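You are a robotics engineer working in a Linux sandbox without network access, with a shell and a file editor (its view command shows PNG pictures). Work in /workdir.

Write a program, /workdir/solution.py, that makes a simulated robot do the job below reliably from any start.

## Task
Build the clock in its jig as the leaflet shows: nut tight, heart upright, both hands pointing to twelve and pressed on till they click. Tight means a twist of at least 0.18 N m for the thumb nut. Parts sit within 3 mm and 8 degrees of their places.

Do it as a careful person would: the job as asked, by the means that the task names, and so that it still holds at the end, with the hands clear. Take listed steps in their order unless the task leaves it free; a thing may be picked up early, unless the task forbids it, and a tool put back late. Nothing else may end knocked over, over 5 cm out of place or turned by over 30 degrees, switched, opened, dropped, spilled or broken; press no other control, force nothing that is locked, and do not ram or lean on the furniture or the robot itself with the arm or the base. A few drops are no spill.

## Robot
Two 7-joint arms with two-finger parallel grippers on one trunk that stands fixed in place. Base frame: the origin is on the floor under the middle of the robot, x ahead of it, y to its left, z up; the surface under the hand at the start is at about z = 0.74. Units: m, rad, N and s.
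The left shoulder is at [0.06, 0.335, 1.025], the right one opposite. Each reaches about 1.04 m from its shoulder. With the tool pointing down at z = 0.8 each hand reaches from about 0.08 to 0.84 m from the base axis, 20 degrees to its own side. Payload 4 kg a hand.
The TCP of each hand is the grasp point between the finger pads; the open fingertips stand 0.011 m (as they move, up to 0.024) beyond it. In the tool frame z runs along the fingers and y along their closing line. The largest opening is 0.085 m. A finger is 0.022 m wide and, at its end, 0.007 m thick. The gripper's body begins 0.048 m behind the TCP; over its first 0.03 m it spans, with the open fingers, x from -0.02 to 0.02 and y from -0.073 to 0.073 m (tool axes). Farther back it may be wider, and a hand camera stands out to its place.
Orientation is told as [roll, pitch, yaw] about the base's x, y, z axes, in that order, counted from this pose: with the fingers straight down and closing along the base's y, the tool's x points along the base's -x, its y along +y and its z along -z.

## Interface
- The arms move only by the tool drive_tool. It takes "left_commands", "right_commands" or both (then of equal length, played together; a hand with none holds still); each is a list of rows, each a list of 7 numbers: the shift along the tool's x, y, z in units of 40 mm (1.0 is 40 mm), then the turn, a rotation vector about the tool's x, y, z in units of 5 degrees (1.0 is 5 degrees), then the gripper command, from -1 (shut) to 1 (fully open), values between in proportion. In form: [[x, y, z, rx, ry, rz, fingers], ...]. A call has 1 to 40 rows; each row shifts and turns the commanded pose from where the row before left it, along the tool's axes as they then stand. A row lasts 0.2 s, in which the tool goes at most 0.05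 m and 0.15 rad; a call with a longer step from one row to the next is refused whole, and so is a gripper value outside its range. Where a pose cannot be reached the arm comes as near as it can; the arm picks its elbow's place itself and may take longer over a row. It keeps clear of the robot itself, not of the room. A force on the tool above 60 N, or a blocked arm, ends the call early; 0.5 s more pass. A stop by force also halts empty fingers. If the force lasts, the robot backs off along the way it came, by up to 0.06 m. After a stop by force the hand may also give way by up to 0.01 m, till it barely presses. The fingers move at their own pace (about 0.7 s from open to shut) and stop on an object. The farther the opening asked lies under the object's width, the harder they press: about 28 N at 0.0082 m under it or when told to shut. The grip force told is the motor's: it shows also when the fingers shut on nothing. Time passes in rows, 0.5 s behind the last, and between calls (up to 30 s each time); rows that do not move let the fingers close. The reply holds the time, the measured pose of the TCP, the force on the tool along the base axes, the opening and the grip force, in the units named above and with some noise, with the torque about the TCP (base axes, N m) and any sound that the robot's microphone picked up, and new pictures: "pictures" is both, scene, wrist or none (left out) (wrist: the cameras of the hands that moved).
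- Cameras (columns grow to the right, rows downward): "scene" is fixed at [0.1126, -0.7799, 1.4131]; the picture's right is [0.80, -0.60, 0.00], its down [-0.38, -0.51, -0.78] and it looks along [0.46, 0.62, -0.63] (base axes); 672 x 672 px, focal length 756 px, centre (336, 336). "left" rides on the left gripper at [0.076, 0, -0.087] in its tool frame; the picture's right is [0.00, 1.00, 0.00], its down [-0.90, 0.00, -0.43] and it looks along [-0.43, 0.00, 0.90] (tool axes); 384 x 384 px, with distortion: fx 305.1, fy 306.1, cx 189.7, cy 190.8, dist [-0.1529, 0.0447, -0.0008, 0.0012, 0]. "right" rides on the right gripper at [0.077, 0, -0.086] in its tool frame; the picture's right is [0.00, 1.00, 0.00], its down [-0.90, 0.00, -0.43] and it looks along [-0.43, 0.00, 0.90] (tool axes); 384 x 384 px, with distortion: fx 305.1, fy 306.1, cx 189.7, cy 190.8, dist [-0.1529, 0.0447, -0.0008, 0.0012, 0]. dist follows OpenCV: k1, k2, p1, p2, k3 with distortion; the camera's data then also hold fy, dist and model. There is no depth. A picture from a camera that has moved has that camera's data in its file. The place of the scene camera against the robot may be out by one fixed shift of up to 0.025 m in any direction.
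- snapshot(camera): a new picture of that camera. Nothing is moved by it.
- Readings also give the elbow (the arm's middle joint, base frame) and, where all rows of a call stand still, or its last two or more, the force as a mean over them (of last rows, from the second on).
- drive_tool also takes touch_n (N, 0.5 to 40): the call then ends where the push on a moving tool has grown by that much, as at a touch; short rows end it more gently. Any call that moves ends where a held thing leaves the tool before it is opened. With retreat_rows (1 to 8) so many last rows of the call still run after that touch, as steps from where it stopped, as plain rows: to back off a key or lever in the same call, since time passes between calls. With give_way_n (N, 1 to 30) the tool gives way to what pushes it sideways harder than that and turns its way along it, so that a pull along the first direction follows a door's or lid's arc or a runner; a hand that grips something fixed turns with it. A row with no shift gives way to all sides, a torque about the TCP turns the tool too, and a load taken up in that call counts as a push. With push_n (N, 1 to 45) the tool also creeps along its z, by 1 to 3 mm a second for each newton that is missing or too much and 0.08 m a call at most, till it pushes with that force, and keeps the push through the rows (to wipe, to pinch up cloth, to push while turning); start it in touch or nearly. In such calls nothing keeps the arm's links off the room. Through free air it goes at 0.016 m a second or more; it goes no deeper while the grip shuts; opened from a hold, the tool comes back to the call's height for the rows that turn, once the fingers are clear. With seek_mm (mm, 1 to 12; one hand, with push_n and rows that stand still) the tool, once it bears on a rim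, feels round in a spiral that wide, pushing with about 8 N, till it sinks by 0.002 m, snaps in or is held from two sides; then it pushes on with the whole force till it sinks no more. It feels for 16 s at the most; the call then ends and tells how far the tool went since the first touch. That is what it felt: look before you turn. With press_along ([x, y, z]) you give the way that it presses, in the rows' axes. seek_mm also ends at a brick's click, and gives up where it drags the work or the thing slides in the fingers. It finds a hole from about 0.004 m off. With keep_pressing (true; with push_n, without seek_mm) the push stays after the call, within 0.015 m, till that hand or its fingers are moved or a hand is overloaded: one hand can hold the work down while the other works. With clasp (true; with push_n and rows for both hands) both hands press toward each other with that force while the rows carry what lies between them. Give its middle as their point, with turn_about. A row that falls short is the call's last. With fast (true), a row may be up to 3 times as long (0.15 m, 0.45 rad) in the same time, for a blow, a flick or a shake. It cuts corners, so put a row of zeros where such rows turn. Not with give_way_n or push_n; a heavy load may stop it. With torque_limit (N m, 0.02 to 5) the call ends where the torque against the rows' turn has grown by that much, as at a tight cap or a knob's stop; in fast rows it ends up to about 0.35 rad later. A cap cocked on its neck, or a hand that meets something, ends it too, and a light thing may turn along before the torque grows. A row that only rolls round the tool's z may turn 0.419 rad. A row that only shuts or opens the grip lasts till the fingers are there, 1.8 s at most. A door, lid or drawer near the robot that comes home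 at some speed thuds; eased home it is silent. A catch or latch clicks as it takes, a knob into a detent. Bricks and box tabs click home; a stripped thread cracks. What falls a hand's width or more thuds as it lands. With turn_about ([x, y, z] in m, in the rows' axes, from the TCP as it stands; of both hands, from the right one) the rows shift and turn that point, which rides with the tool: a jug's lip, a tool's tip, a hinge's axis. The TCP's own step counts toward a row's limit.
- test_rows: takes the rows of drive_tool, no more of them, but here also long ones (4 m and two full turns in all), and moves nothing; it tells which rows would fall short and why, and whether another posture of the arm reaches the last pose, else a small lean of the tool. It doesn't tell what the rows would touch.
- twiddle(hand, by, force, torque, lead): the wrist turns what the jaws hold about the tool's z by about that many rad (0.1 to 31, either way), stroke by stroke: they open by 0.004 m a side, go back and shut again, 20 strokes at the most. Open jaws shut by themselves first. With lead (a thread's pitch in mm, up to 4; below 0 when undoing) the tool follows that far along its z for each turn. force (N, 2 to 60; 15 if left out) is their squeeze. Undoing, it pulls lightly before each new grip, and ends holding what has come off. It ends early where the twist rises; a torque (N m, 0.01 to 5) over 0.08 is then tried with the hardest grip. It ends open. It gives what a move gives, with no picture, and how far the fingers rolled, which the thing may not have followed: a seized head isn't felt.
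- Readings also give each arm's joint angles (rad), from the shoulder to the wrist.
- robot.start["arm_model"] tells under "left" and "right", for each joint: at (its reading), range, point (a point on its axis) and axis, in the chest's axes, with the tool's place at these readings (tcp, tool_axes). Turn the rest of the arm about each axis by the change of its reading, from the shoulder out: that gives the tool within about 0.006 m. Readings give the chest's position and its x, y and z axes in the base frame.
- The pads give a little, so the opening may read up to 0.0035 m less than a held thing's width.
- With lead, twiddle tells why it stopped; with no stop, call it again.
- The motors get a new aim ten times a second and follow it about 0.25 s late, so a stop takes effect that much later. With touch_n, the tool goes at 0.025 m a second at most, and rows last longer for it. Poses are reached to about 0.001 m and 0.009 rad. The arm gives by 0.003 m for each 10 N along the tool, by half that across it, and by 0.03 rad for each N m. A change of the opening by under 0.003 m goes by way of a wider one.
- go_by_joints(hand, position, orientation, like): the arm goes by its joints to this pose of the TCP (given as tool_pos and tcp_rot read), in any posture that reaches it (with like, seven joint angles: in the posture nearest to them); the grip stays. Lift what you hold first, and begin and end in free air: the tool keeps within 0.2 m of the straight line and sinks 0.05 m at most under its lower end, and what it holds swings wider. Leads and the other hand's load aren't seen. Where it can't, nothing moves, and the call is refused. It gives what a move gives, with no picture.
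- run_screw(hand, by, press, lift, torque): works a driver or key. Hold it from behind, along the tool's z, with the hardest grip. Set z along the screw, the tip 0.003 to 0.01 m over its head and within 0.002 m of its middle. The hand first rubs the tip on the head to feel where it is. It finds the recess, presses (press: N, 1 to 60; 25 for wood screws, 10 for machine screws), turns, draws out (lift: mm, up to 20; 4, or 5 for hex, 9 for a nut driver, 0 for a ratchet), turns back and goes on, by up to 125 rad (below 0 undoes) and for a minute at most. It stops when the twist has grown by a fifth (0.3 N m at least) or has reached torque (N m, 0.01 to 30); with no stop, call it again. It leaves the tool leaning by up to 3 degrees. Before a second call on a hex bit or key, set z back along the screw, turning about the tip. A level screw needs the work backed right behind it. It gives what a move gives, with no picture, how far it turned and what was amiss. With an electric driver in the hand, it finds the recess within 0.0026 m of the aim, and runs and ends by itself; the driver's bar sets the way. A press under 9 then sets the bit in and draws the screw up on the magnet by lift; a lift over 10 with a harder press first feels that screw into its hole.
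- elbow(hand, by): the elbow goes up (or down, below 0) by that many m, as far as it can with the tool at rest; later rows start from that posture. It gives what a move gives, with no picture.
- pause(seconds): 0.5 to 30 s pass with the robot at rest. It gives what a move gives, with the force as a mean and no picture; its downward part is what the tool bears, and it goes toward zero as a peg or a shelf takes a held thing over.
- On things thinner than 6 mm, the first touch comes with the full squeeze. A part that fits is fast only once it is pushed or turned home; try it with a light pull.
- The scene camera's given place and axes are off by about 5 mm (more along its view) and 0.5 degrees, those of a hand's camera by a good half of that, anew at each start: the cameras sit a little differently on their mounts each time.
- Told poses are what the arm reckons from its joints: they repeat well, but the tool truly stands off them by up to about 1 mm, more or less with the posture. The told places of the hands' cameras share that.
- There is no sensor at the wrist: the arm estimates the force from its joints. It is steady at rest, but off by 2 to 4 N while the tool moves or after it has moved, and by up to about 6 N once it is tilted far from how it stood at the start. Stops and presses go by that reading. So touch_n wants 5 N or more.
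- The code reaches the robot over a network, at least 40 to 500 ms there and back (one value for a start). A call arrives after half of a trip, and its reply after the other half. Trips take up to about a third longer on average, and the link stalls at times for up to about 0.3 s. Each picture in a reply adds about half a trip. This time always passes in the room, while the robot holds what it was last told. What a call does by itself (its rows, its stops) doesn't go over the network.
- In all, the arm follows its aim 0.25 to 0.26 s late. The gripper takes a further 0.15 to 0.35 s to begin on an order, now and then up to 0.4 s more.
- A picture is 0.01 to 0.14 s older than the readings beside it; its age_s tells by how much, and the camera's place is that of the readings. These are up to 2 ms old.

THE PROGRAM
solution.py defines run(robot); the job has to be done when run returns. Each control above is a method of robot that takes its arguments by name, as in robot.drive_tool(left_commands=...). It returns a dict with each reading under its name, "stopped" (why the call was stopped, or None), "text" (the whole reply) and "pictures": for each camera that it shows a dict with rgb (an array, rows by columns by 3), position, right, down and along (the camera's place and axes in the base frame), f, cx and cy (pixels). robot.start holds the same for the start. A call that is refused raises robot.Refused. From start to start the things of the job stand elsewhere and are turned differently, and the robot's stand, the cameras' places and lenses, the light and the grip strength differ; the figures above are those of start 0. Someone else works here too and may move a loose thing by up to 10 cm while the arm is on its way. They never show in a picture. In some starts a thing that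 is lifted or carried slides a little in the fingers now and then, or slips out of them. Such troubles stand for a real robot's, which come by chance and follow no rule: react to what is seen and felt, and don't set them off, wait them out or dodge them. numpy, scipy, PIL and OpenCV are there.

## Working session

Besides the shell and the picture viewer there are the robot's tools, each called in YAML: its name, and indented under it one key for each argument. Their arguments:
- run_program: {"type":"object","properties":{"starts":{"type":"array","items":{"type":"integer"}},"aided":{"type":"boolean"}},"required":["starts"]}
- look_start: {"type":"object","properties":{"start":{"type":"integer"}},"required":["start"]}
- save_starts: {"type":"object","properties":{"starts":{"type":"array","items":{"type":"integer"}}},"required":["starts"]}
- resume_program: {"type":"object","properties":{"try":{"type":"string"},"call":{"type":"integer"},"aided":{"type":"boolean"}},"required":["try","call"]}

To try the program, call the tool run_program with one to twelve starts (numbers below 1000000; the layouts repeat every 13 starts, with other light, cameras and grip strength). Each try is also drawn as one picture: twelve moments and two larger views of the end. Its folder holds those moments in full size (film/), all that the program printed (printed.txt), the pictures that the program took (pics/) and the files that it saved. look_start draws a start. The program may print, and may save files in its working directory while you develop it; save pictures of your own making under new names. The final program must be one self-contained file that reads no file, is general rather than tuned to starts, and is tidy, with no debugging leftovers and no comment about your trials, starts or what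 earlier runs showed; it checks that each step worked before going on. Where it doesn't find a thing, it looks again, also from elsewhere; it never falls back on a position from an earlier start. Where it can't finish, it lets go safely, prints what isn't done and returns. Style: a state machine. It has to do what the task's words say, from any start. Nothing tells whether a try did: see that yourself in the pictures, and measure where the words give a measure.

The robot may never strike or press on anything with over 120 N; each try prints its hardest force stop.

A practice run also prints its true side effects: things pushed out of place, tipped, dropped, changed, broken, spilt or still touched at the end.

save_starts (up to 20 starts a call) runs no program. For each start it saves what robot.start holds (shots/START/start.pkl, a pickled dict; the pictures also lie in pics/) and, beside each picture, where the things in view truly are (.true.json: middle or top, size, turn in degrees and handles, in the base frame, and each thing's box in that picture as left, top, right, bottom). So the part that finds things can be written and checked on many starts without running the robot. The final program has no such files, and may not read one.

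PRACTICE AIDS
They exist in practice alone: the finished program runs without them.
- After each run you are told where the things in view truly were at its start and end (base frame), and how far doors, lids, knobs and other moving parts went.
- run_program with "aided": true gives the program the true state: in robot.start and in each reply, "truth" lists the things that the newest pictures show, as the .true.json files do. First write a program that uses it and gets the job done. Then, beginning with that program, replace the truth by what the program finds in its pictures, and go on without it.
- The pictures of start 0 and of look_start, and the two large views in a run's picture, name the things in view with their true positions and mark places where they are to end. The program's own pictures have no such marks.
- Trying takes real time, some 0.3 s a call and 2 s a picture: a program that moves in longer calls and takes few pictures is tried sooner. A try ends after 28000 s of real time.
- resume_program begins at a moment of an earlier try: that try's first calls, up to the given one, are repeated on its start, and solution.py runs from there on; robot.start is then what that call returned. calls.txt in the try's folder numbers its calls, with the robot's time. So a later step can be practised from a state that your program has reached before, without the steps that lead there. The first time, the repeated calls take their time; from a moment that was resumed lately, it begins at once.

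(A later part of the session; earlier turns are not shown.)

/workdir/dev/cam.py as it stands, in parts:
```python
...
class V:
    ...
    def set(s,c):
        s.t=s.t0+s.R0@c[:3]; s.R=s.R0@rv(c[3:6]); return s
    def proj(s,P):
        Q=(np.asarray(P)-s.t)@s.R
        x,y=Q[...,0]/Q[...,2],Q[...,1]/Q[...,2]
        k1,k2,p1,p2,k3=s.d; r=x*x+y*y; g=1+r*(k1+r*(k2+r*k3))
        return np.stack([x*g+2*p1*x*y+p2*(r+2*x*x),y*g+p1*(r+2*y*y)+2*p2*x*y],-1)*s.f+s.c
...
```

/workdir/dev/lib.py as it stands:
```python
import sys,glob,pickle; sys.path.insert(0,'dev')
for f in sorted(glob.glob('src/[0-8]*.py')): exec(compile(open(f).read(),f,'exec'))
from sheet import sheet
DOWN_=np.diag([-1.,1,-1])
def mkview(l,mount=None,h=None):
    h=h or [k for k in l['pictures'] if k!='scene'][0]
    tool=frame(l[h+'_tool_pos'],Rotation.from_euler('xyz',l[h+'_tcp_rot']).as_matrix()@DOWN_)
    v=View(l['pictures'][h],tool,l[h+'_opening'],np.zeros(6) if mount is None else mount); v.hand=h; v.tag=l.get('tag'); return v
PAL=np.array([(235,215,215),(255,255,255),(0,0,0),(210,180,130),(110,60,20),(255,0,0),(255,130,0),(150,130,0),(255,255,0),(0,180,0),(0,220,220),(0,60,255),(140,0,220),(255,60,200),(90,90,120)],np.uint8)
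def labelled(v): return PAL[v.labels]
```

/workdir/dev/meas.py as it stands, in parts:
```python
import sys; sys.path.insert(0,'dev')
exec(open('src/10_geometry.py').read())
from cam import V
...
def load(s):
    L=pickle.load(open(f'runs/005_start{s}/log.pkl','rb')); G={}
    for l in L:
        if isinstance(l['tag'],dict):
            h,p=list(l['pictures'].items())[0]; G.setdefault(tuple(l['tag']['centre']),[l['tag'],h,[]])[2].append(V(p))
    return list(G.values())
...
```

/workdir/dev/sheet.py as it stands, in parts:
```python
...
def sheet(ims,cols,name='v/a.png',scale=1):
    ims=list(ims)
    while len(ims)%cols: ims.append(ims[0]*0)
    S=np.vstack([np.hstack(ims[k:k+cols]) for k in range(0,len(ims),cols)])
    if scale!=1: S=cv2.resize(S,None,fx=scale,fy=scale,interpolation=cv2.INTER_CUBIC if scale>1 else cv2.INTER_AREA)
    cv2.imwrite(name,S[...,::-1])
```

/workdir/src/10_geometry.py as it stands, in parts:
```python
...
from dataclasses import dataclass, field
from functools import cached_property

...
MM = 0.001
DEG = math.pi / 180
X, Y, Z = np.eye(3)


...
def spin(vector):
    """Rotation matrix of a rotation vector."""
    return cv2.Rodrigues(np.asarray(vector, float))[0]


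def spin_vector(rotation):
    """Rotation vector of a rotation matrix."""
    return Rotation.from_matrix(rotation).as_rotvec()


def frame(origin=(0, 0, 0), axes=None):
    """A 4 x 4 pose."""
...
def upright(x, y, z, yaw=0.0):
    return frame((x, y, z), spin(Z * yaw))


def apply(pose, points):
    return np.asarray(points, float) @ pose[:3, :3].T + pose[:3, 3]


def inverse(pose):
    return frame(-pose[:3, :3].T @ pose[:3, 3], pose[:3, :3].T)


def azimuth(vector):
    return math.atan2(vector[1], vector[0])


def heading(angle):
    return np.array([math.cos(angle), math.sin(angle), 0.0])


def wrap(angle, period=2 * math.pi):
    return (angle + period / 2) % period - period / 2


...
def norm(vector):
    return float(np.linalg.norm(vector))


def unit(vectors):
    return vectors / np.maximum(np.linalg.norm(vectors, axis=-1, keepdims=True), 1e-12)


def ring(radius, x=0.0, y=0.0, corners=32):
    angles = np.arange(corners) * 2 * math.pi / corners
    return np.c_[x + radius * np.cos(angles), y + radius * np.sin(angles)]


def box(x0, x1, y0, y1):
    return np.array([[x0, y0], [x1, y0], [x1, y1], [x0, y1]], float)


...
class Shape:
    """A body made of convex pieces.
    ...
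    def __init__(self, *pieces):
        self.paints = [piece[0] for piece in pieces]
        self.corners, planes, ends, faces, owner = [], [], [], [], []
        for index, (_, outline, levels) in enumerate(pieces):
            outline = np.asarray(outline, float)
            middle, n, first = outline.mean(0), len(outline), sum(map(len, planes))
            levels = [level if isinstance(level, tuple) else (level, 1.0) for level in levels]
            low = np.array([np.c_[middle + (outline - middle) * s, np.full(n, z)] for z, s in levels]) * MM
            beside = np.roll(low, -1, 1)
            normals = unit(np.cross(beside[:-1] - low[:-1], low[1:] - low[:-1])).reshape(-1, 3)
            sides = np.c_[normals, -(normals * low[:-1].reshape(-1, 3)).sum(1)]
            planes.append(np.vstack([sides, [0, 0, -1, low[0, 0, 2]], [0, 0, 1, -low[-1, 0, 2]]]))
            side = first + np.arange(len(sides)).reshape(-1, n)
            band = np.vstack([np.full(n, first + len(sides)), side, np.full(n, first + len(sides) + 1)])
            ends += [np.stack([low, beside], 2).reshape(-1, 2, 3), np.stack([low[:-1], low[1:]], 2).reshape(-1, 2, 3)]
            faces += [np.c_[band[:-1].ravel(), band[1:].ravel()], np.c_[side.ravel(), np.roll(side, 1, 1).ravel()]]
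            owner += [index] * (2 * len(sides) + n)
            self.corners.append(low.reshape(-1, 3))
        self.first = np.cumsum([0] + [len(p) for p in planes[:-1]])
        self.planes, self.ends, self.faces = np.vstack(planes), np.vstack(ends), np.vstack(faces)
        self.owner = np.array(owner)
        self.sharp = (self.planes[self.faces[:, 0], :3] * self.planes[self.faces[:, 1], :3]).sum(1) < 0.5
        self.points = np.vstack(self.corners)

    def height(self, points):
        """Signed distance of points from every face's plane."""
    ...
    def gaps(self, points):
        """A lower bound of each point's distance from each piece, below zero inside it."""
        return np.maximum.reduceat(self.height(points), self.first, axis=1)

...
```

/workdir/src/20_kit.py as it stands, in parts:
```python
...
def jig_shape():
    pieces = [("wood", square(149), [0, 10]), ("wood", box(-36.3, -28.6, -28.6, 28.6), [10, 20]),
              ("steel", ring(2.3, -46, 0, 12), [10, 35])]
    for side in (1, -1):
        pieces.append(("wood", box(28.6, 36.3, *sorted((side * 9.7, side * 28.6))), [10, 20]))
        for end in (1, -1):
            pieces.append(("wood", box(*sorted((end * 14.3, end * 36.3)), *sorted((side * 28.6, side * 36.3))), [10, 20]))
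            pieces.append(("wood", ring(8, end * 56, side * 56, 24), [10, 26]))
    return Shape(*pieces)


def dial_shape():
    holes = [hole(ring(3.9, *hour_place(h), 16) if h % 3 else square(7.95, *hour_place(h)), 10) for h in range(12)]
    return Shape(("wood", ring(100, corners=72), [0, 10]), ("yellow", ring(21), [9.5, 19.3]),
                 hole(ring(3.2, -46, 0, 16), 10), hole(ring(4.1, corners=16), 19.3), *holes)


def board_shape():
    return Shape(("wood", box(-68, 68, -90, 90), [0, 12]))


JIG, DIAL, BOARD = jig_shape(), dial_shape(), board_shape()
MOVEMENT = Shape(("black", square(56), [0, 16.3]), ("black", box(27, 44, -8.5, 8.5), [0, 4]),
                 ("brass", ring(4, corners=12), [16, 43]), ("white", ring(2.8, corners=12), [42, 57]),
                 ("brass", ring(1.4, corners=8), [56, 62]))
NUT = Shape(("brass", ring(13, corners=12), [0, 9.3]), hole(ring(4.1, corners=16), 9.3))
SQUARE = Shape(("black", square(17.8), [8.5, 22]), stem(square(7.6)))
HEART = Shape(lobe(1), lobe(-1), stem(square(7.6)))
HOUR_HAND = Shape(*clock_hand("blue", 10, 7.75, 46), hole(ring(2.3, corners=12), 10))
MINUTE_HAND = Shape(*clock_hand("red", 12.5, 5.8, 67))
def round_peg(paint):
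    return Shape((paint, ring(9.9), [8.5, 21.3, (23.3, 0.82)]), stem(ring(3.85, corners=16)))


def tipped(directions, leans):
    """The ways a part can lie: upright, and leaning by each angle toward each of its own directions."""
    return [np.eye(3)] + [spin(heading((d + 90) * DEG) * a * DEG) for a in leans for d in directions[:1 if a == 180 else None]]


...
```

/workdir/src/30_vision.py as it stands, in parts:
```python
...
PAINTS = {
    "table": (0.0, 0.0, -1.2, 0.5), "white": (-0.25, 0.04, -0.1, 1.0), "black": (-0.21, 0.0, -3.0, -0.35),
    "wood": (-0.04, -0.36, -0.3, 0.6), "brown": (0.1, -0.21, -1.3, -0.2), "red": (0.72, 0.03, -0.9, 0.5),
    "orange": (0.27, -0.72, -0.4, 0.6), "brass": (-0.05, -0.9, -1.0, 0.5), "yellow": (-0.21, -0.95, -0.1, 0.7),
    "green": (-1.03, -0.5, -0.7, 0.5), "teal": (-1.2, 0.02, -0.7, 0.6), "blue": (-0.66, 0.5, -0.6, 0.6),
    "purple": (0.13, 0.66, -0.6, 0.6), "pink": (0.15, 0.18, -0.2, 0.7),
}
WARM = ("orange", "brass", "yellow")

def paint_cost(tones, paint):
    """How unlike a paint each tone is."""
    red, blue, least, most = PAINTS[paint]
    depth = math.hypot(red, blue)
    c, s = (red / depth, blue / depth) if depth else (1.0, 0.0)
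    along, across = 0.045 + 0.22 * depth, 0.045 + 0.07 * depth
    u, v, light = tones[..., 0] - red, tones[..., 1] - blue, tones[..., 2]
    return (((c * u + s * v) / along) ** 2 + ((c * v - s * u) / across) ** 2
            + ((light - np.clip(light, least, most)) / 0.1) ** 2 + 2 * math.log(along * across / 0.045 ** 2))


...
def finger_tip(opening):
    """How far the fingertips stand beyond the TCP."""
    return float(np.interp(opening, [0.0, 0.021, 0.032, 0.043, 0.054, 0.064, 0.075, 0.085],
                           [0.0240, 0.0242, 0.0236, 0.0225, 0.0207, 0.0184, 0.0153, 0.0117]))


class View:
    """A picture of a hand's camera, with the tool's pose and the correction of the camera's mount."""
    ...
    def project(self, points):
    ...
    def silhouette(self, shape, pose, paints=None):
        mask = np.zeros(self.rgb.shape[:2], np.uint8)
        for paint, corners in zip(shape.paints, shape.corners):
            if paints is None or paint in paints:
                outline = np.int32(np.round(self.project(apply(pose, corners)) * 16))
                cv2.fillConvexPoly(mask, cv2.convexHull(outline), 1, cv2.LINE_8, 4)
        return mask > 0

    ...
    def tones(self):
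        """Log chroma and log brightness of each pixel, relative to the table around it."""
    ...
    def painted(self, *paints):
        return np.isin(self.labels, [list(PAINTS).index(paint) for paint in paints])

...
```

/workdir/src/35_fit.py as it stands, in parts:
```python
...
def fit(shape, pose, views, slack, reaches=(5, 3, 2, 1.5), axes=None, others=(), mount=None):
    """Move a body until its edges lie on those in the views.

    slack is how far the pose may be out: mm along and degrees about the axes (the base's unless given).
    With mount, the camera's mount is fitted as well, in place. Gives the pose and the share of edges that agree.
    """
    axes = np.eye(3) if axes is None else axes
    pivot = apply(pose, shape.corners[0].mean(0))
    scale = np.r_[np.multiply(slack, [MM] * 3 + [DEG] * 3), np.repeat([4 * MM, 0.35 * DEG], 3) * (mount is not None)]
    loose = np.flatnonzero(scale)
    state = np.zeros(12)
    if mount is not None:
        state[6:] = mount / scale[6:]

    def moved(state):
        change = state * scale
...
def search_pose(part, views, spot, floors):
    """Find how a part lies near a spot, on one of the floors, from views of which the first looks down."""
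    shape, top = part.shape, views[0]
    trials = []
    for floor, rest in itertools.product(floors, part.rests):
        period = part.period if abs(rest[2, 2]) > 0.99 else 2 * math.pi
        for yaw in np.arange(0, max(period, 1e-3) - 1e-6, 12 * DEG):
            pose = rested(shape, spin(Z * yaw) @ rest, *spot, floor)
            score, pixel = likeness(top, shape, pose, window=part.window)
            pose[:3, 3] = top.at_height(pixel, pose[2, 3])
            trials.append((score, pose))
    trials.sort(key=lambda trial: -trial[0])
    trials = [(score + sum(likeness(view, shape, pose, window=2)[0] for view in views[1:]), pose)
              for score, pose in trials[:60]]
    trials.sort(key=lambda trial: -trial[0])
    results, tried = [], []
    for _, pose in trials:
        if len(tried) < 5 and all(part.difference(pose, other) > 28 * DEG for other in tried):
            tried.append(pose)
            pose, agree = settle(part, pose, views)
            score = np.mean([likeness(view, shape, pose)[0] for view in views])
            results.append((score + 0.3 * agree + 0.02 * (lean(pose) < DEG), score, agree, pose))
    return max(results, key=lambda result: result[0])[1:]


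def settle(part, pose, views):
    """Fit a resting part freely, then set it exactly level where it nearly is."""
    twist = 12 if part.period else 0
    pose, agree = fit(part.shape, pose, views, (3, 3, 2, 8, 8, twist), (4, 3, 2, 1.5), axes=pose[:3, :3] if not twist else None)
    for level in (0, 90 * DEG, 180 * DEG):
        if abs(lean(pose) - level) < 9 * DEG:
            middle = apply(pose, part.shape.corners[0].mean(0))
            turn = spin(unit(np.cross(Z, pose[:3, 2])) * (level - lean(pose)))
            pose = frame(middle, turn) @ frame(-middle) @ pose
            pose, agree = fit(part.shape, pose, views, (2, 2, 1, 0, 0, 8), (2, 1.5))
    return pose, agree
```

View /workdir/v/a.png

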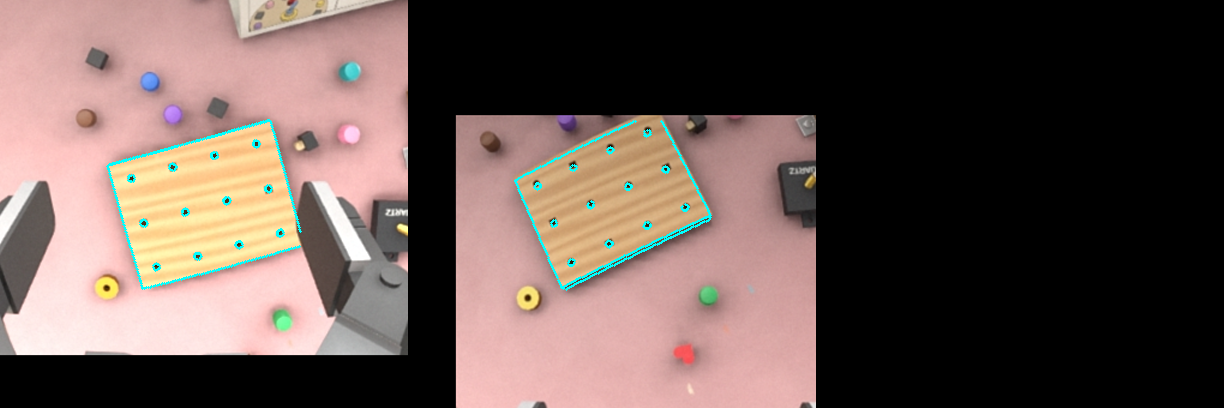

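```bash
cd /workdir; python3 - <<'EOF'
s=open('src/20_kit.py').read()
s=s[:s.index('def tipped')]
s=s.replace('''def board_shape():
    return Shape(("wood", box(-68, 68, -90, 90), [0, 12]))


JIG, DIAL, BOARD = jig_shape(), dial_shape(), board_shape()
''','''JIG, DIAL = jig_shape(), dial_shape()
BOARD = Shape(("wood", box(-69, 69, -90, 90), [0, 12]))
LEAFLET = Shape(("white", box(0, 297, -210, 210), [-3, 0]))
BEHIND_LEAFLET = Shape(("white", box(-5, 305, -213, 213), [-260, 2]))
LEAFLET_FROM_JIG = frame((0.194, 0, 0), spin(Y * -60 * DEG))
''')
s=s.replace('''        pieces.append(("wood", box(28.6''','''        pieces.append(("white", box(-11, 11, *sorted((side * 74, side * 95))), [0, 2.5]))
        pieces.append(("wood", box(28.6''')
s+='''def tipped(directions=(), leans=()):
    """The ways a part can lie: upright, and leaning by each angle toward each of its own directions."""
    return [np.eye(3)] + [spin(heading((direction + 90) * DEG) * angle * DEG) for angle in leans
                          for direction in directions[:1 if angle == 180 else None]]


@dataclass(eq=False)
class Part:
    name: str
    kind: str
    shape: Shape
    period: float           # the turn about its axis after which it is the same; 0 if it is round
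    rests: list             # the ways it can lie
    band: tuple             # from and to which height (mm) the fingers may hold it
    grips: tuple            # directions (degrees) across which it can be held; empty for any
    tilts: tuple            # least and most tilt (degrees) of the tool that seats it
    hour: int = 0

    @property
    def paint(self):
        return self.shape.paints[0]

    @cached_property
    def held_points(self):
        """The corners of the piece that is held."""
        return np.vstack(self.shape.corners[:2]) if self.shape is HEART else self.shape.corners[self.kind == "dial"]

    def difference(self, one, other):
        """Angle between two poses, the part's symmetry left out."""
        tip = math.acos(np.clip(one[:3, 2] @ other[:3, 2], -1, 1))
        if not self.period:
            return tip
        return max(tip, abs(wrap(azimuth(other[:3, :3].T @ one[:3, 0]), self.period)))


def leaflet_steps():
    """The parts in the order in which the leaflet adds them."""
    fallen, tilts = (48, 90, 180), (-35, 40)
    steps = [Part("movement", "movement", MOVEMENT, TURN, tipped(), (3, 16), (90,), (-15, 30)),
             Part("dial", "dial", DIAL, TURN, tipped(), (10, 19.3), (), (-10, 25)),
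             Part("thumb nut", "nut", NUT, TURN / 12, tipped([15], [90]), (0, 9.3), range(15, 180, 30), (0, 0))]
    steps += [Part(f"square peg at {hour}", "peg", SQUARE, TURN / 4, tipped([0], fallen), (8.5, 22), (0, 90), tilts, hour)
              for hour in (3, 6, 9)]
    steps += [Part("heart peg at 12", "peg", HEART, TURN, tipped(range(0, 360, 45), fallen), (8.5, 22),
                   (0, 45, 90, 135), tilts, 12)]
    steps += [Part(f"{paint} peg at {hour}", "peg", round_peg(paint), 0, tipped([0], fallen), (8.5, 21.3), (), tilts, hour)
              for paint, hour in (("teal", 5), ("green", 4), ("yellow", 2), ("orange", 1),
                                  ("brown", 11), ("pink", 10), ("purple", 8), ("blue", 7))]
    return steps + [Part(name, "hand", shape, TURN, tipped([90, -90], [90, 180]), (0, height), (78, 90, 102), (-10, 25))
                    for name, shape, height in (("hour hand", HOUR_HAND, 10), ("minute hand", MINUTE_HAND, 12.5))]

'''
open('src/20_kit.py','w').write(s)
s=open('src/10_geometry.py').read()
s=s.replace('DEG = math.pi / 180\n','DEG = math.pi / 180\nTURN = 2 * math.pi\n').replace('period=2 * math.pi','period=TURN').replace('* 2 * math.pi / corners','* TURN / corners')
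s=s.replace('''        self.points = np.vstack(self.corners)
''','''        self.points = np.vstack(self.corners)
        self.middle = self.corners[0].mean(0)
''')
open('src/10_geometry.py','w').write(s)
s=open('src/35_fit.py').read()
s=s.replace('part.shape.corners[0].mean(0)','part.shape.middle').replace('shape.corners[0].mean(0)','shape.middle').replace('2 * math.pi','TURN')
s=s.replace('window=part.window)','window=window)').replace('''    trials = []
    for floor''','''    window = round((8 * MM + 0.5 * np.ptp(shape.points, axis=0).max()) * top.focal[0] / (top.eye[2] - floors[0]))
    trials = []
    for floor''')
open('src/35_fit.py','w').write(s)
s=open('src/30_vision.py').read()
s=s.replace('"table": (0.0, 0.0, -1.2, 0.5)','"table": (0.0, 0.0, -0.7, 0.5)')
s=s.replace('''    red, blue, least, most = PAINTS[paint]
    depth''','''    red, blue, least, most = PAINTS[paint]
    light = tones[..., 2]
    depth''').replace('''    u, v, light = tones[..., 0] - red, tones[..., 1] - blue, tones[..., 2]
''','''    u, v = tones[..., 0] - red, tones[..., 1] - blue
    if paint == "black":    # its dark sides mirror the table
        u = u - np.clip(u, 0, np.clip(-0.6 - light, 0, 0.3))
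''')
s=s.replace('list(PAINTS).index(paint) for paint in paints','LABEL[paint] for paint in paints').replace('WARM = (','LABEL = {paint: number for number, paint in enumerate(PAINTS)}\nWARM = (')
open('src/30_vision.py','w').write(s)
EOF
cat > src/40_bench.py <<'EOF'

# ---------------------------------------------------------------- the table

class Bench:
    """A map of the paints on the table in 1 mm cells, and the bodies known to stand on it."""

    CORNER, CELLS = np.array([0.15, -0.9]), np.array([1000, 1600])
    PLANE = 12 * MM         # height at which pictures are laid on the map
    LOOSE = 25 * MM         # no small loose part is taller
    FLAT = 13 * MM          # no loose wooden plate is taller

    def __init__(self, top):
        self.top = top
        self.jig = self.leaflet = None
        self.built = {}     # part -> pose in the jig
        self.tall = {}      # part -> pose of the loose movement and dial
        self.wipe()

    def wipe(self):
        self.labels = np.full(self.CELLS, -1, np.int8)
        self.slant = np.full(self.CELLS, np.inf, np.float32)
        self.distances = None

    def cell(self, points):
        cells = np.clip(np.round((np.asarray(points)[..., :2] - self.CORNER) / MM).astype(int), 0, self.CELLS - 1)
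        return cells[..., 0], cells[..., 1]

    def place(self, cells):
        return self.CORNER + np.asarray(cells) * MM

    def bodies(self):
        return [(JIG, self.jig)] + [(part.shape, pose) for part, pose in self.built.items()]

    def add(self, view, without=()):
        """Lay a view on the map where it looks down about as steeply as the one before."""
        labels = view.labels.astype(np.int8)

        def cover(shape, pose, label, paints=None):
            labels[(cv2.dilate(np.uint8(view.silhouette(shape, pose, paints)), np.ones((7, 7))) > 0) & view.free] = label

        if self.leaflet is not None:
            cover(LEAFLET, self.leaflet, -1)
            for shape, pose in self.bodies():
                cover(shape, pose, LABEL["wood"], set(shape.paints) - {"wood"})
        for shape, pose in without:
            cover(shape, pose, LABEL["table"])
        height = view.eye[2] - self.top - self.PLANE
        (i0, i1), (j0, j1) = self.cell(view.eye + np.array([[-0.8], [0.8]]) * height)
        grid = self.place(np.stack(np.mgrid[i0:i1 + 1, j0:j1 + 1], -1))
        pixels = np.float32(view.project(np.dstack([grid, np.full(grid.shape[:2], self.top + self.PLANE)])))
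        seen = cv2.remap(np.float32(labels), pixels[..., 0], pixels[..., 1], cv2.INTER_NEAREST, borderValue=-1)
        slant = np.linalg.norm(grid - view.eye[:2], axis=2) / height
        window = np.s_[i0:i1 + 1, j0:j1 + 1]
        newer = (seen >= 0) & (slant < np.minimum(self.slant[window] + self.grace(), 0.8))
        self.labels[window][newer], self.slant[window][newer] = seen[newer], slant[newer]
        self.distances = None

    def grace(self):
        return 0.0 if self.leaflet is None else 0.35

    def painted(self, *paints):
        return np.uint8(np.isin(self.labels, [LABEL[paint] for paint in paints]))

    def find_plate(self, shape, period):
        """Where the map best shows a large wooden body standing free: (score, pose)."""
        step, reach = 4, 30
        wood, table, white, yellow = (cv2.resize(np.float32(self.painted(*paints)), None, fx=1 / step, fy=1 / step,
                                                 interpolation=cv2.INTER_AREA)
                                      for paints in (("wood",), ("table",), ("white",), WARM))
        best = (-1.0, None)
        for yaw in np.arange(-period / 2, period / 2 + 1e-6, 4 * DEG):
            drawing = np.zeros((2 * reach + 1,) * 2, np.uint8)
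            for paint, corners in zip(shape.paints, shape.corners):
                outline = (corners @ spin(Z * yaw).T)[:, 1::-1] / (step * MM) + reach
                shade = {"wood": 1, "white": 2, "yellow": 3}.get(paint, 1)
                cv2.fillConvexPoly(drawing, cv2.convexHull(np.int32(outline * 16)), shade, cv2.LINE_8, 4)
            around = (cv2.dilate(drawing, np.ones((7, 7))) > 0) & (drawing == 0)
            terms = [(wood, drawing == 1, 2.0), (white, drawing == 2, 0.5), (yellow, drawing == 3, 0.5), (table, around, 1.0)]
            terms = [term for term in terms if term[1].any()]
            score = sum(cv2.filter2D(mask, -1, np.float32(region) * weight / region.sum()) for mask, region, weight in terms)
            _, peak, _, (j, i) = cv2.minMaxLoc(score / sum(term[2] for term in terms))
            if peak > best[0]:
                best = peak, upright(*self.place((np.array([i, j]) + 0.5) * step), self.top, yaw)
        return best

    def spots(self, part):
        """Places where the map shows the part's paint, those most like it first."""
        family = WARM if part.paint in WARM else (part.paint,)
        mask = cv2.morphologyEx(self.painted(*family), cv2.MORPH_OPEN, np.ones((5, 5)))
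        count, blobs, stats, middles = cv2.connectedComponentsWithStats(mask)
        size = np.ptp(part.shape.points[:, :2], axis=0).max() / MM
        found = []
        for number in range(1, count):
            j, i, width, height, area = stats[number]
            window = np.s_[max(i - 8, 0):i + height + 8, max(j - 8, 0):j + width + 8]
            blob, labels = blobs[window] == number, self.labels[window]
            beside = labels[(cv2.dilate(np.uint8(blob), np.ones((13, 13))) > 0) & ~blob & (labels >= 0)]
            if not 60 < area < 9000 or not len(beside) or np.mean(beside == LABEL["table"]) < 0.2 > np.mean(beside == LABEL["wood"]):
                continue
            length = 2 * cv2.minEnclosingCircle(np.float32(np.argwhere(blob)))[1]
            doubt = abs(math.log(length / (size + 5))) + 0.3 * (1 - np.mean(labels[blob] == LABEL[part.paint]))
            found.append((doubt + 0.3 * np.mean(beside != LABEL["table"]), self.place(middles[number][::-1])))
        return sorted(found, key=lambda spot: spot[0])

    def floors(self, spot):
        """Heights of the surfaces on which something near a spot may lie."""
        i, j = self.cell(spot)
        wood = np.mean(self.labels[max(i - 25, 0):i + 26, max(j - 25, 0):j + 26] == LABEL["wood"]) > 0.25
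        over_jig = norm(spot - self.jig[:2, 3]) < 0.11
        return [self.top + h * MM for h in ([0] if not wood else [0, 10, 36.3] if over_jig else [0, 11.5])]

    def room(self):
        """Distance of each cell from the loose parts, and from flat wooden things."""
        if self.distances is None:
            loose = np.uint8((self.labels > LABEL["white"]) & (self.labels != LABEL["wood"]))
            self.distances = [cv2.distanceTransform(1 - cv2.morphologyEx(mask, cv2.MORPH_OPEN, np.ones((4, 4))),
                                                    cv2.DIST_L2, 5) * MM for mask in (loose, self.painted("wood"))]
        return self.distances

    def clearance(self, points):
        """How near the points come to the table and to anything on it."""
        height, cells = points[:, 2] - self.top, self.cell(points)
        gap = min(height.min(), *(np.maximum(distance[cells], height - top).min()
                                  for distance, top in zip(self.room(), (self.LOOSE, self.FLAT))))
        solids = self.bodies() + [(part.shape, pose) for part, pose in self.tall.items()]
        for shape, pose in solids + [(BEHIND_LEAFLET, self.leaflet)]:
            local = apply(inverse(pose), points)
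            near = ((local > shape.points.min(0) - 0.01) & (local < shape.points.max(0) + 0.01)).all(1)
            if near.any():
                gap = min(gap, shape.gaps(local[near]).min())
        return gap

    def headroom(self, points):
        """How far the points are above everything, taken broadly, and from the leaflet."""
        if self.jig is None:
            return points[:, 2].min() - self.top - 0.2
        skyline = np.full(len(points), self.top + self.LOOSE)
        for shape, pose in self.bodies() + [(part.shape, pose) for part, pose in self.tall.items()]:
            near = np.linalg.norm(points[:, :2] - pose[:2, 3], axis=1) < shape.radius + 0.025
            skyline[near] = np.maximum(skyline[near], pose[2, 3] + shape.points[:, 2].max())
        return min((points[:, 2] - skyline).min(), BEHIND_LEAFLET.gaps(apply(inverse(self.leaflet), points)).min())

EOF
sed -i 's/^        self.middle = self.corners\[0\].mean(0)$/&\n        self.radius = np.linalg.norm(self.points[:, :2], axis=1).max()/' src/10_geometry.py
cat > src/50_arm.py <<'EOF'

# ---------------------------------------------------------------- the arms
# A stance is [x, y, z, yaw, tilt] of the tool. Its closing line is always level, a tilt above zero
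# raises the camera's side, and the yaw is unwrapped so that it follows the last joint.

DOWN = np.diag([-1.0, 1.0, -1.0])
CAMERA = np.array([0.0765, 0, -0.0865])
CAMERA_TILT = 25.5 * DEG        # with this tilt the camera looks straight down
WIDE = 0.085
SHUT = 0.0


class Trouble(Exception):
    """Something did not go as planned."""


def tool_pose(stance):
    x, y, z, yaw, tilt = stance
    c, s, ct, st = math.cos(yaw), math.sin(yaw), math.cos(tilt), math.sin(tilt)
    return np.array([[-c * ct, -s, -c * st, x], [-s * ct, c, -s * st, y], [st, 0, -ct, z], [0, 0, 0, 1]])


def raised(stance, height):
    return stance + np.array([0, 0, height, 0, 0])


def hull_points(x0, x1, y0, y1, z0, z1, spacing):
    """Points on the surface of a box; sizes in mm."""
    axes = [np.linspace(a, b, math.ceil(abs(b - a) / spacing) + 1) for a, b in ((x0, x1), (y0, y1), (z0, z1))]
    grid = np.stack(np.meshgrid(*axes), -1).reshape(-1, 3)
    return grid[((grid == [x0, y0, z0]) | (grid == [x1, y1, z1])).any(1)] * MM


@cache
def hand_points(opening):
    """Points that wrap the fingers, the gripper's body, the wrist and the camera, in the tool frame."""
    half, tip = opening / 2 / MM, finger_tip(opening) / MM
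    finger = np.vstack([hull_points(-11, 11, half, half + 7.5, tip - 12, tip, 6),
                        hull_points(-11, 11, half, half + 14, tip - 36, tip - 14, 11),
                        hull_points(-15, 15, half, half + 30, tip - 56, tip - 37, 15)])
    camera = hull_points(-24, 24, -24, 24, -30, 3, 16) @ spin(-Y * CAMERA_TILT).T + CAMERA
    wrist = [np.c_[ring(48, corners=12), np.full(12, z)] * MM for z in range(-300, -75, 30)]
    return np.vstack([finger, finger * [1, -1, 1], camera, *wrist, hull_points(-20, 20, -73, 73, -78, -48, 20),
                      hull_points(45, 90, -48, 48, -195, -150, 45), hull_points(-75, -45, -25, 25, -150, -100, 25)])


class Arm:
    def __init__(self, robot, side, bench):
        self.robot, self.side, self.bench = robot, side, bench
        self.sign = 1 if side == "left" else -1
        model = robot.start["arm_model"][side]
        shoulder, elbow, wrist = (np.array(model["point"][joint]) for joint in (1, 3, 5))
        self.shoulder = np.array(robot.start["chest position"]) + shoulder @ np.array(robot.start["chest axes"])
        self.upper, self.fore, self.hand = norm(elbow - shoulder), norm(wrist - elbow), norm(model["tcp"] - wrist)
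        self.mount = np.zeros(6)
        self.asked = WIDE
        self.load = np.zeros((0, 3))    # points of what is carried, in the tool frame
        self.read(robot.start)
        self.aim, self.doubt = self.tool.copy(), 1.0
        self.stance = self.stance_of(self.tool)
        self.home = np.array([0.36, self.sign * 0.52, 1.02, self.sign * 200 * DEG, 0])

    def read(self, reply):
        self.reply = reply
        self.tool = frame(reply[self.side + "_tool_pos"],
                          Rotation.from_euler("xyz", reply[self.side + "_tcp_rot"]).as_matrix() @ DOWN)
        self.opening = reply[self.side + "_opening"]

    def stance_of(self, tool):
        """The stance of a tool pose, with the yaw in the last joint's range."""
        yaw, tilt = azimuth(tool[:3, 1]) - 90 * DEG, math.atan2(tool[2, 0], -tool[2, 2])
        middle = azimuth(tool[:3, 3] - self.hand * tool[:3, 2] - self.shoulder) + self.sign * 180 * DEG
        return np.r_[tool[:3, 3], middle + wrap(yaw - middle), tilt]

    def strain(self, stance):
        """How awkward a stance is for the arm: 0 is easy, and from 1 on it is out of reach."""
        tool = tool_pose(stance)
        span = tool[:3, 3] - self.hand * tool[:3, 2] - self.shoulder
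        length, bearing = norm(span), azimuth(span)
        spare = self.upper + self.fore - length
        if spare < 0.006 or norm(span[:2]) < 0.24 or tool[0, 3] < 0.22:
            return math.inf
        slope = math.asin(span[2] / length) - math.acos((self.fore ** 2 + length ** 2 - self.upper ** 2) / (2 * self.fore * length))
        forearm = math.cos(slope) * heading(bearing) + math.sin(slope) * Z
        bend = math.acos(np.clip(forearm @ tool[:3, 2], -1, 1))
        twist = stance[3] - bearing - self.sign * 180 * DEG
        swerve = math.asin(np.clip(tool[:3, 2] @ heading(bearing + 90 * DEG) / max(math.sin(bend), 0.5), -1, 1))
        return max(0.0, (0.04 - spare) / 0.034, (0.36 - length) / 0.07, (bend - 90 * DEG) / (22 * DEG),
                   (abs(twist) + 0.7 * abs(swerve) - 110 * DEG) / (55 * DEG))

    def points(self, stance, opening=None):
        opening = round(max(self.asked, self.opening) if opening is None else opening, 3)
        return apply(tool_pose(stance), np.vstack([hand_points(opening), self.load]))

    def free(self, stance, margin=0.008):
        return self.strain(stance) < 1 and self.bench.headroom(self.points(stance)) >= margin

    def drive(self, stances, opening=None, still=0, picture=False, **options):
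        """Send the tool through stances, a row each, and then stand still for some rows."""
        if opening is not None:
            self.asked = opening
        grip = float(np.clip(2 * self.asked / WIDE - 1, -1, 1))
        rows, before = [], self.aim.copy()
        for stance in stances:
            step = inverse(self.aim) @ tool_pose(stance)
            rows.append([*map(float, step[:3, 3] / 0.04), *map(float, spin_vector(step[:3, :3]) / (5 * DEG)), grip])
            self.aim, self.stance = tool_pose(stance), np.array(stance)
        rows += [[0.0] * 6 + [grip]] * still
        while rows:
            batch, rows = rows[:40], rows[40:]
            self.read(self.robot.drive_tool(**{self.side + "_commands": batch}, **options,
                                            pictures="wrist" if picture and not rows else "none"))
            if self.reply["stopped"]:
                break
        miss = self.tool[:3, 3] - self.aim[:3, 3]
        if self.reply["stopped"] or "push_n" in options or norm(miss) > 3 * MM:
            self.resync()
            return False
        if norm(before[:3, 3] - self.aim[:3, 3]) > 2 * MM:
            # Each move lands a little off its aim, so the aim itself is averaged from the landings.
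            self.doubt /= 1 + self.doubt
            self.aim[:3, 3] += self.doubt * miss
        return True

    def resync(self):
        """Take the tool's place as the aim, after a call that ended elsewhere than asked."""
        stance = self.stance_of(self.tool)
        stance[3] = self.stance[3] + wrap(stance[3] - self.stance[3])
        turned = norm(spin_vector(self.aim[:3, :3].T @ self.tool[:3, :3])) > 0.015
        self.aim = frame(self.tool[:3, 3], (self.tool if turned else self.aim)[:3, :3])
        self.stance, self.doubt = (stance if turned else np.r_[stance[:3], self.stance[3:]]), 1.0

    def line(self, goal, step=0.03, turn=0.1):
        """Stances on the straight way to a goal, easing in and out."""
        return eased([self.stance, goal], step, turn)

    def route(self, goal):
        """Stances on a way to a goal that stays in reach and above everything."""
        share = np.linspace(0, 1, 25)[:, None]
        direct = self.stance + (goal - self.stance) * share
        arch = np.minimum(1, 6 * np.minimum(share, 1 - share))
        inward = unit(self.shoulder[:2] + [0.38, 0] - direct[:, :2])
        margin = min(0.008, *(self.bench.headroom(self.points(end)) - 2 * MM for end in (self.stance, goal)))
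        for lift, pull in sorted(itertools.product((0, 0.025, 0.05, 0.09, 0.14), (0, 0.03, 0.07, 0.12, 0.2, -0.06)),
                                 key=lambda detour: detour[0] + abs(detour[1])):
            way = direct + arch * np.c_[inward * pull, np.tile([lift, 0, 0], (len(share), 1))]
            if all(self.free(stance, margin) for stance in way[1:-1]):
                return way
        return None

    def travel(self, goal, opening=None, picture=False):
        way = self.route(goal)
        if way is None:
            hub = np.r_[self.shoulder[:2] + [0.42, -self.sign * 0.1], 0.96, (self.stance[3] + goal[3]) / 2, 0]
            way = self.route(hub)
            if way is None or not self.drive(eased(way)) or (way := self.route(goal)) is None:
                raise Trouble(f"the {self.side} arm finds no way")
        pace = (0.03, 0.11) if len(self.load) else (0.042, 0.135)
        if not self.drive(eased(way, *pace), opening, still=int(picture), picture=picture):
            raise Trouble(f"the {self.side} arm stopped on its way: {self.reply['stopped']}")
        return self.view() if picture else None

    def view(self):
        return View(self.reply["pictures"][self.side], self.tool, self.opening, self.mount)

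    def viewpoint(self, target, distance, twist=0.0, tilt=CAMERA_TILT):
        """The free stance nearest to the wanted twist and tilt from which the camera looks at a target."""
        ahead = azimuth(target - self.shoulder) + self.sign * 180 * DEG
        changes = itertools.product(range(-120, 121, 15), range(-45, 46, 5), (0, 0.03, 0.07))
        for turn, tip, back in sorted(changes, key=lambda c: abs(c[0]) / 6 + abs(c[1]) + 300 * c[2]):
            stance = np.array([0, 0, 0, ahead + twist + turn * DEG, tilt + tip * DEG])
            sight = CAMERA + spin(-Y * (CAMERA_TILT - 3 * DEG)) @ Z * (distance + back)
            stance[:3] = target - tool_pose(stance)[:3, :3] @ sight
            if self.strain(stance) < 0.85 and self.free(stance, 0.015):
                return stance, abs(turn) / 6 + abs(tip) + 300 * back
        return None, math.inf

    def look(self, target, distance, twist=0.0, tilt=CAMERA_TILT):
        stance, _ = self.viewpoint(target, distance, twist, tilt)
        if stance is None:
            raise Trouble(f"the {self.side} arm cannot look at {np.round(target, 2)}")
        return self.travel(stance, None if len(self.load) else WIDE, picture=True)


def eased(way, step=0.03, turn=0.1):
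    """Stances along a way, no more than a step and a turn apart, starting and ending slowly."""
    way = np.array(way)
    legs = np.diff(way, axis=0)
    rows = np.r_[0, np.cumsum(np.maximum(np.linalg.norm(legs[:, :3], axis=1) / step,
                                         np.linalg.norm(legs[:, 3:], axis=1) / turn) + 1e-9)]
    count = math.ceil(rows[-1]) + 2
    pace = np.minimum(np.minimum(np.arange(count) + 0.7, count - 0.3 - np.arange(count)) / 2, 1)
    marks = np.cumsum(pace) / pace.sum() * rows[-1]
    return np.array([np.interp(marks, rows, column) for column in way.T]).T

EOF
sed -i 's/^from functools import cached_property/from functools import cache, cached_property/' src/10_geometry.py
cat > dev/t3.py <<'EOF'
exec(open('dev/lib.py').read())
from cam import V
out=[]
for s,h in ((9,'left'),(10,'left'),(5,'left')):
    S=pickle.load(open(f'shots/{s}/start.pkl','rb')); v=V(S['pictures']['scene'])
    tool=frame(S[h+'_tool_pos'],DOWN); uv=v.proj(apply(tool,hand_points(0.085)))
    c=v.proj(apply(tool,[0,0,-.07])); z=1.5;half=160
    M=np.array([[z,0,-(c[0]-half)*z],[0,z,-(c[1]-half)*z]],float); im=cv2.warpAffine(v.rgb,M,(480,480),flags=cv2.INTER_CUBIC)
    for u in uv: cv2.circle(im,tuple(((u-c+half)*z).round().astype(int)),1,(0,255,0),-1)
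    out.append(im)
sheet(out,3)
EOF
python3 dev/t3.py
```

```text
(no output)
```

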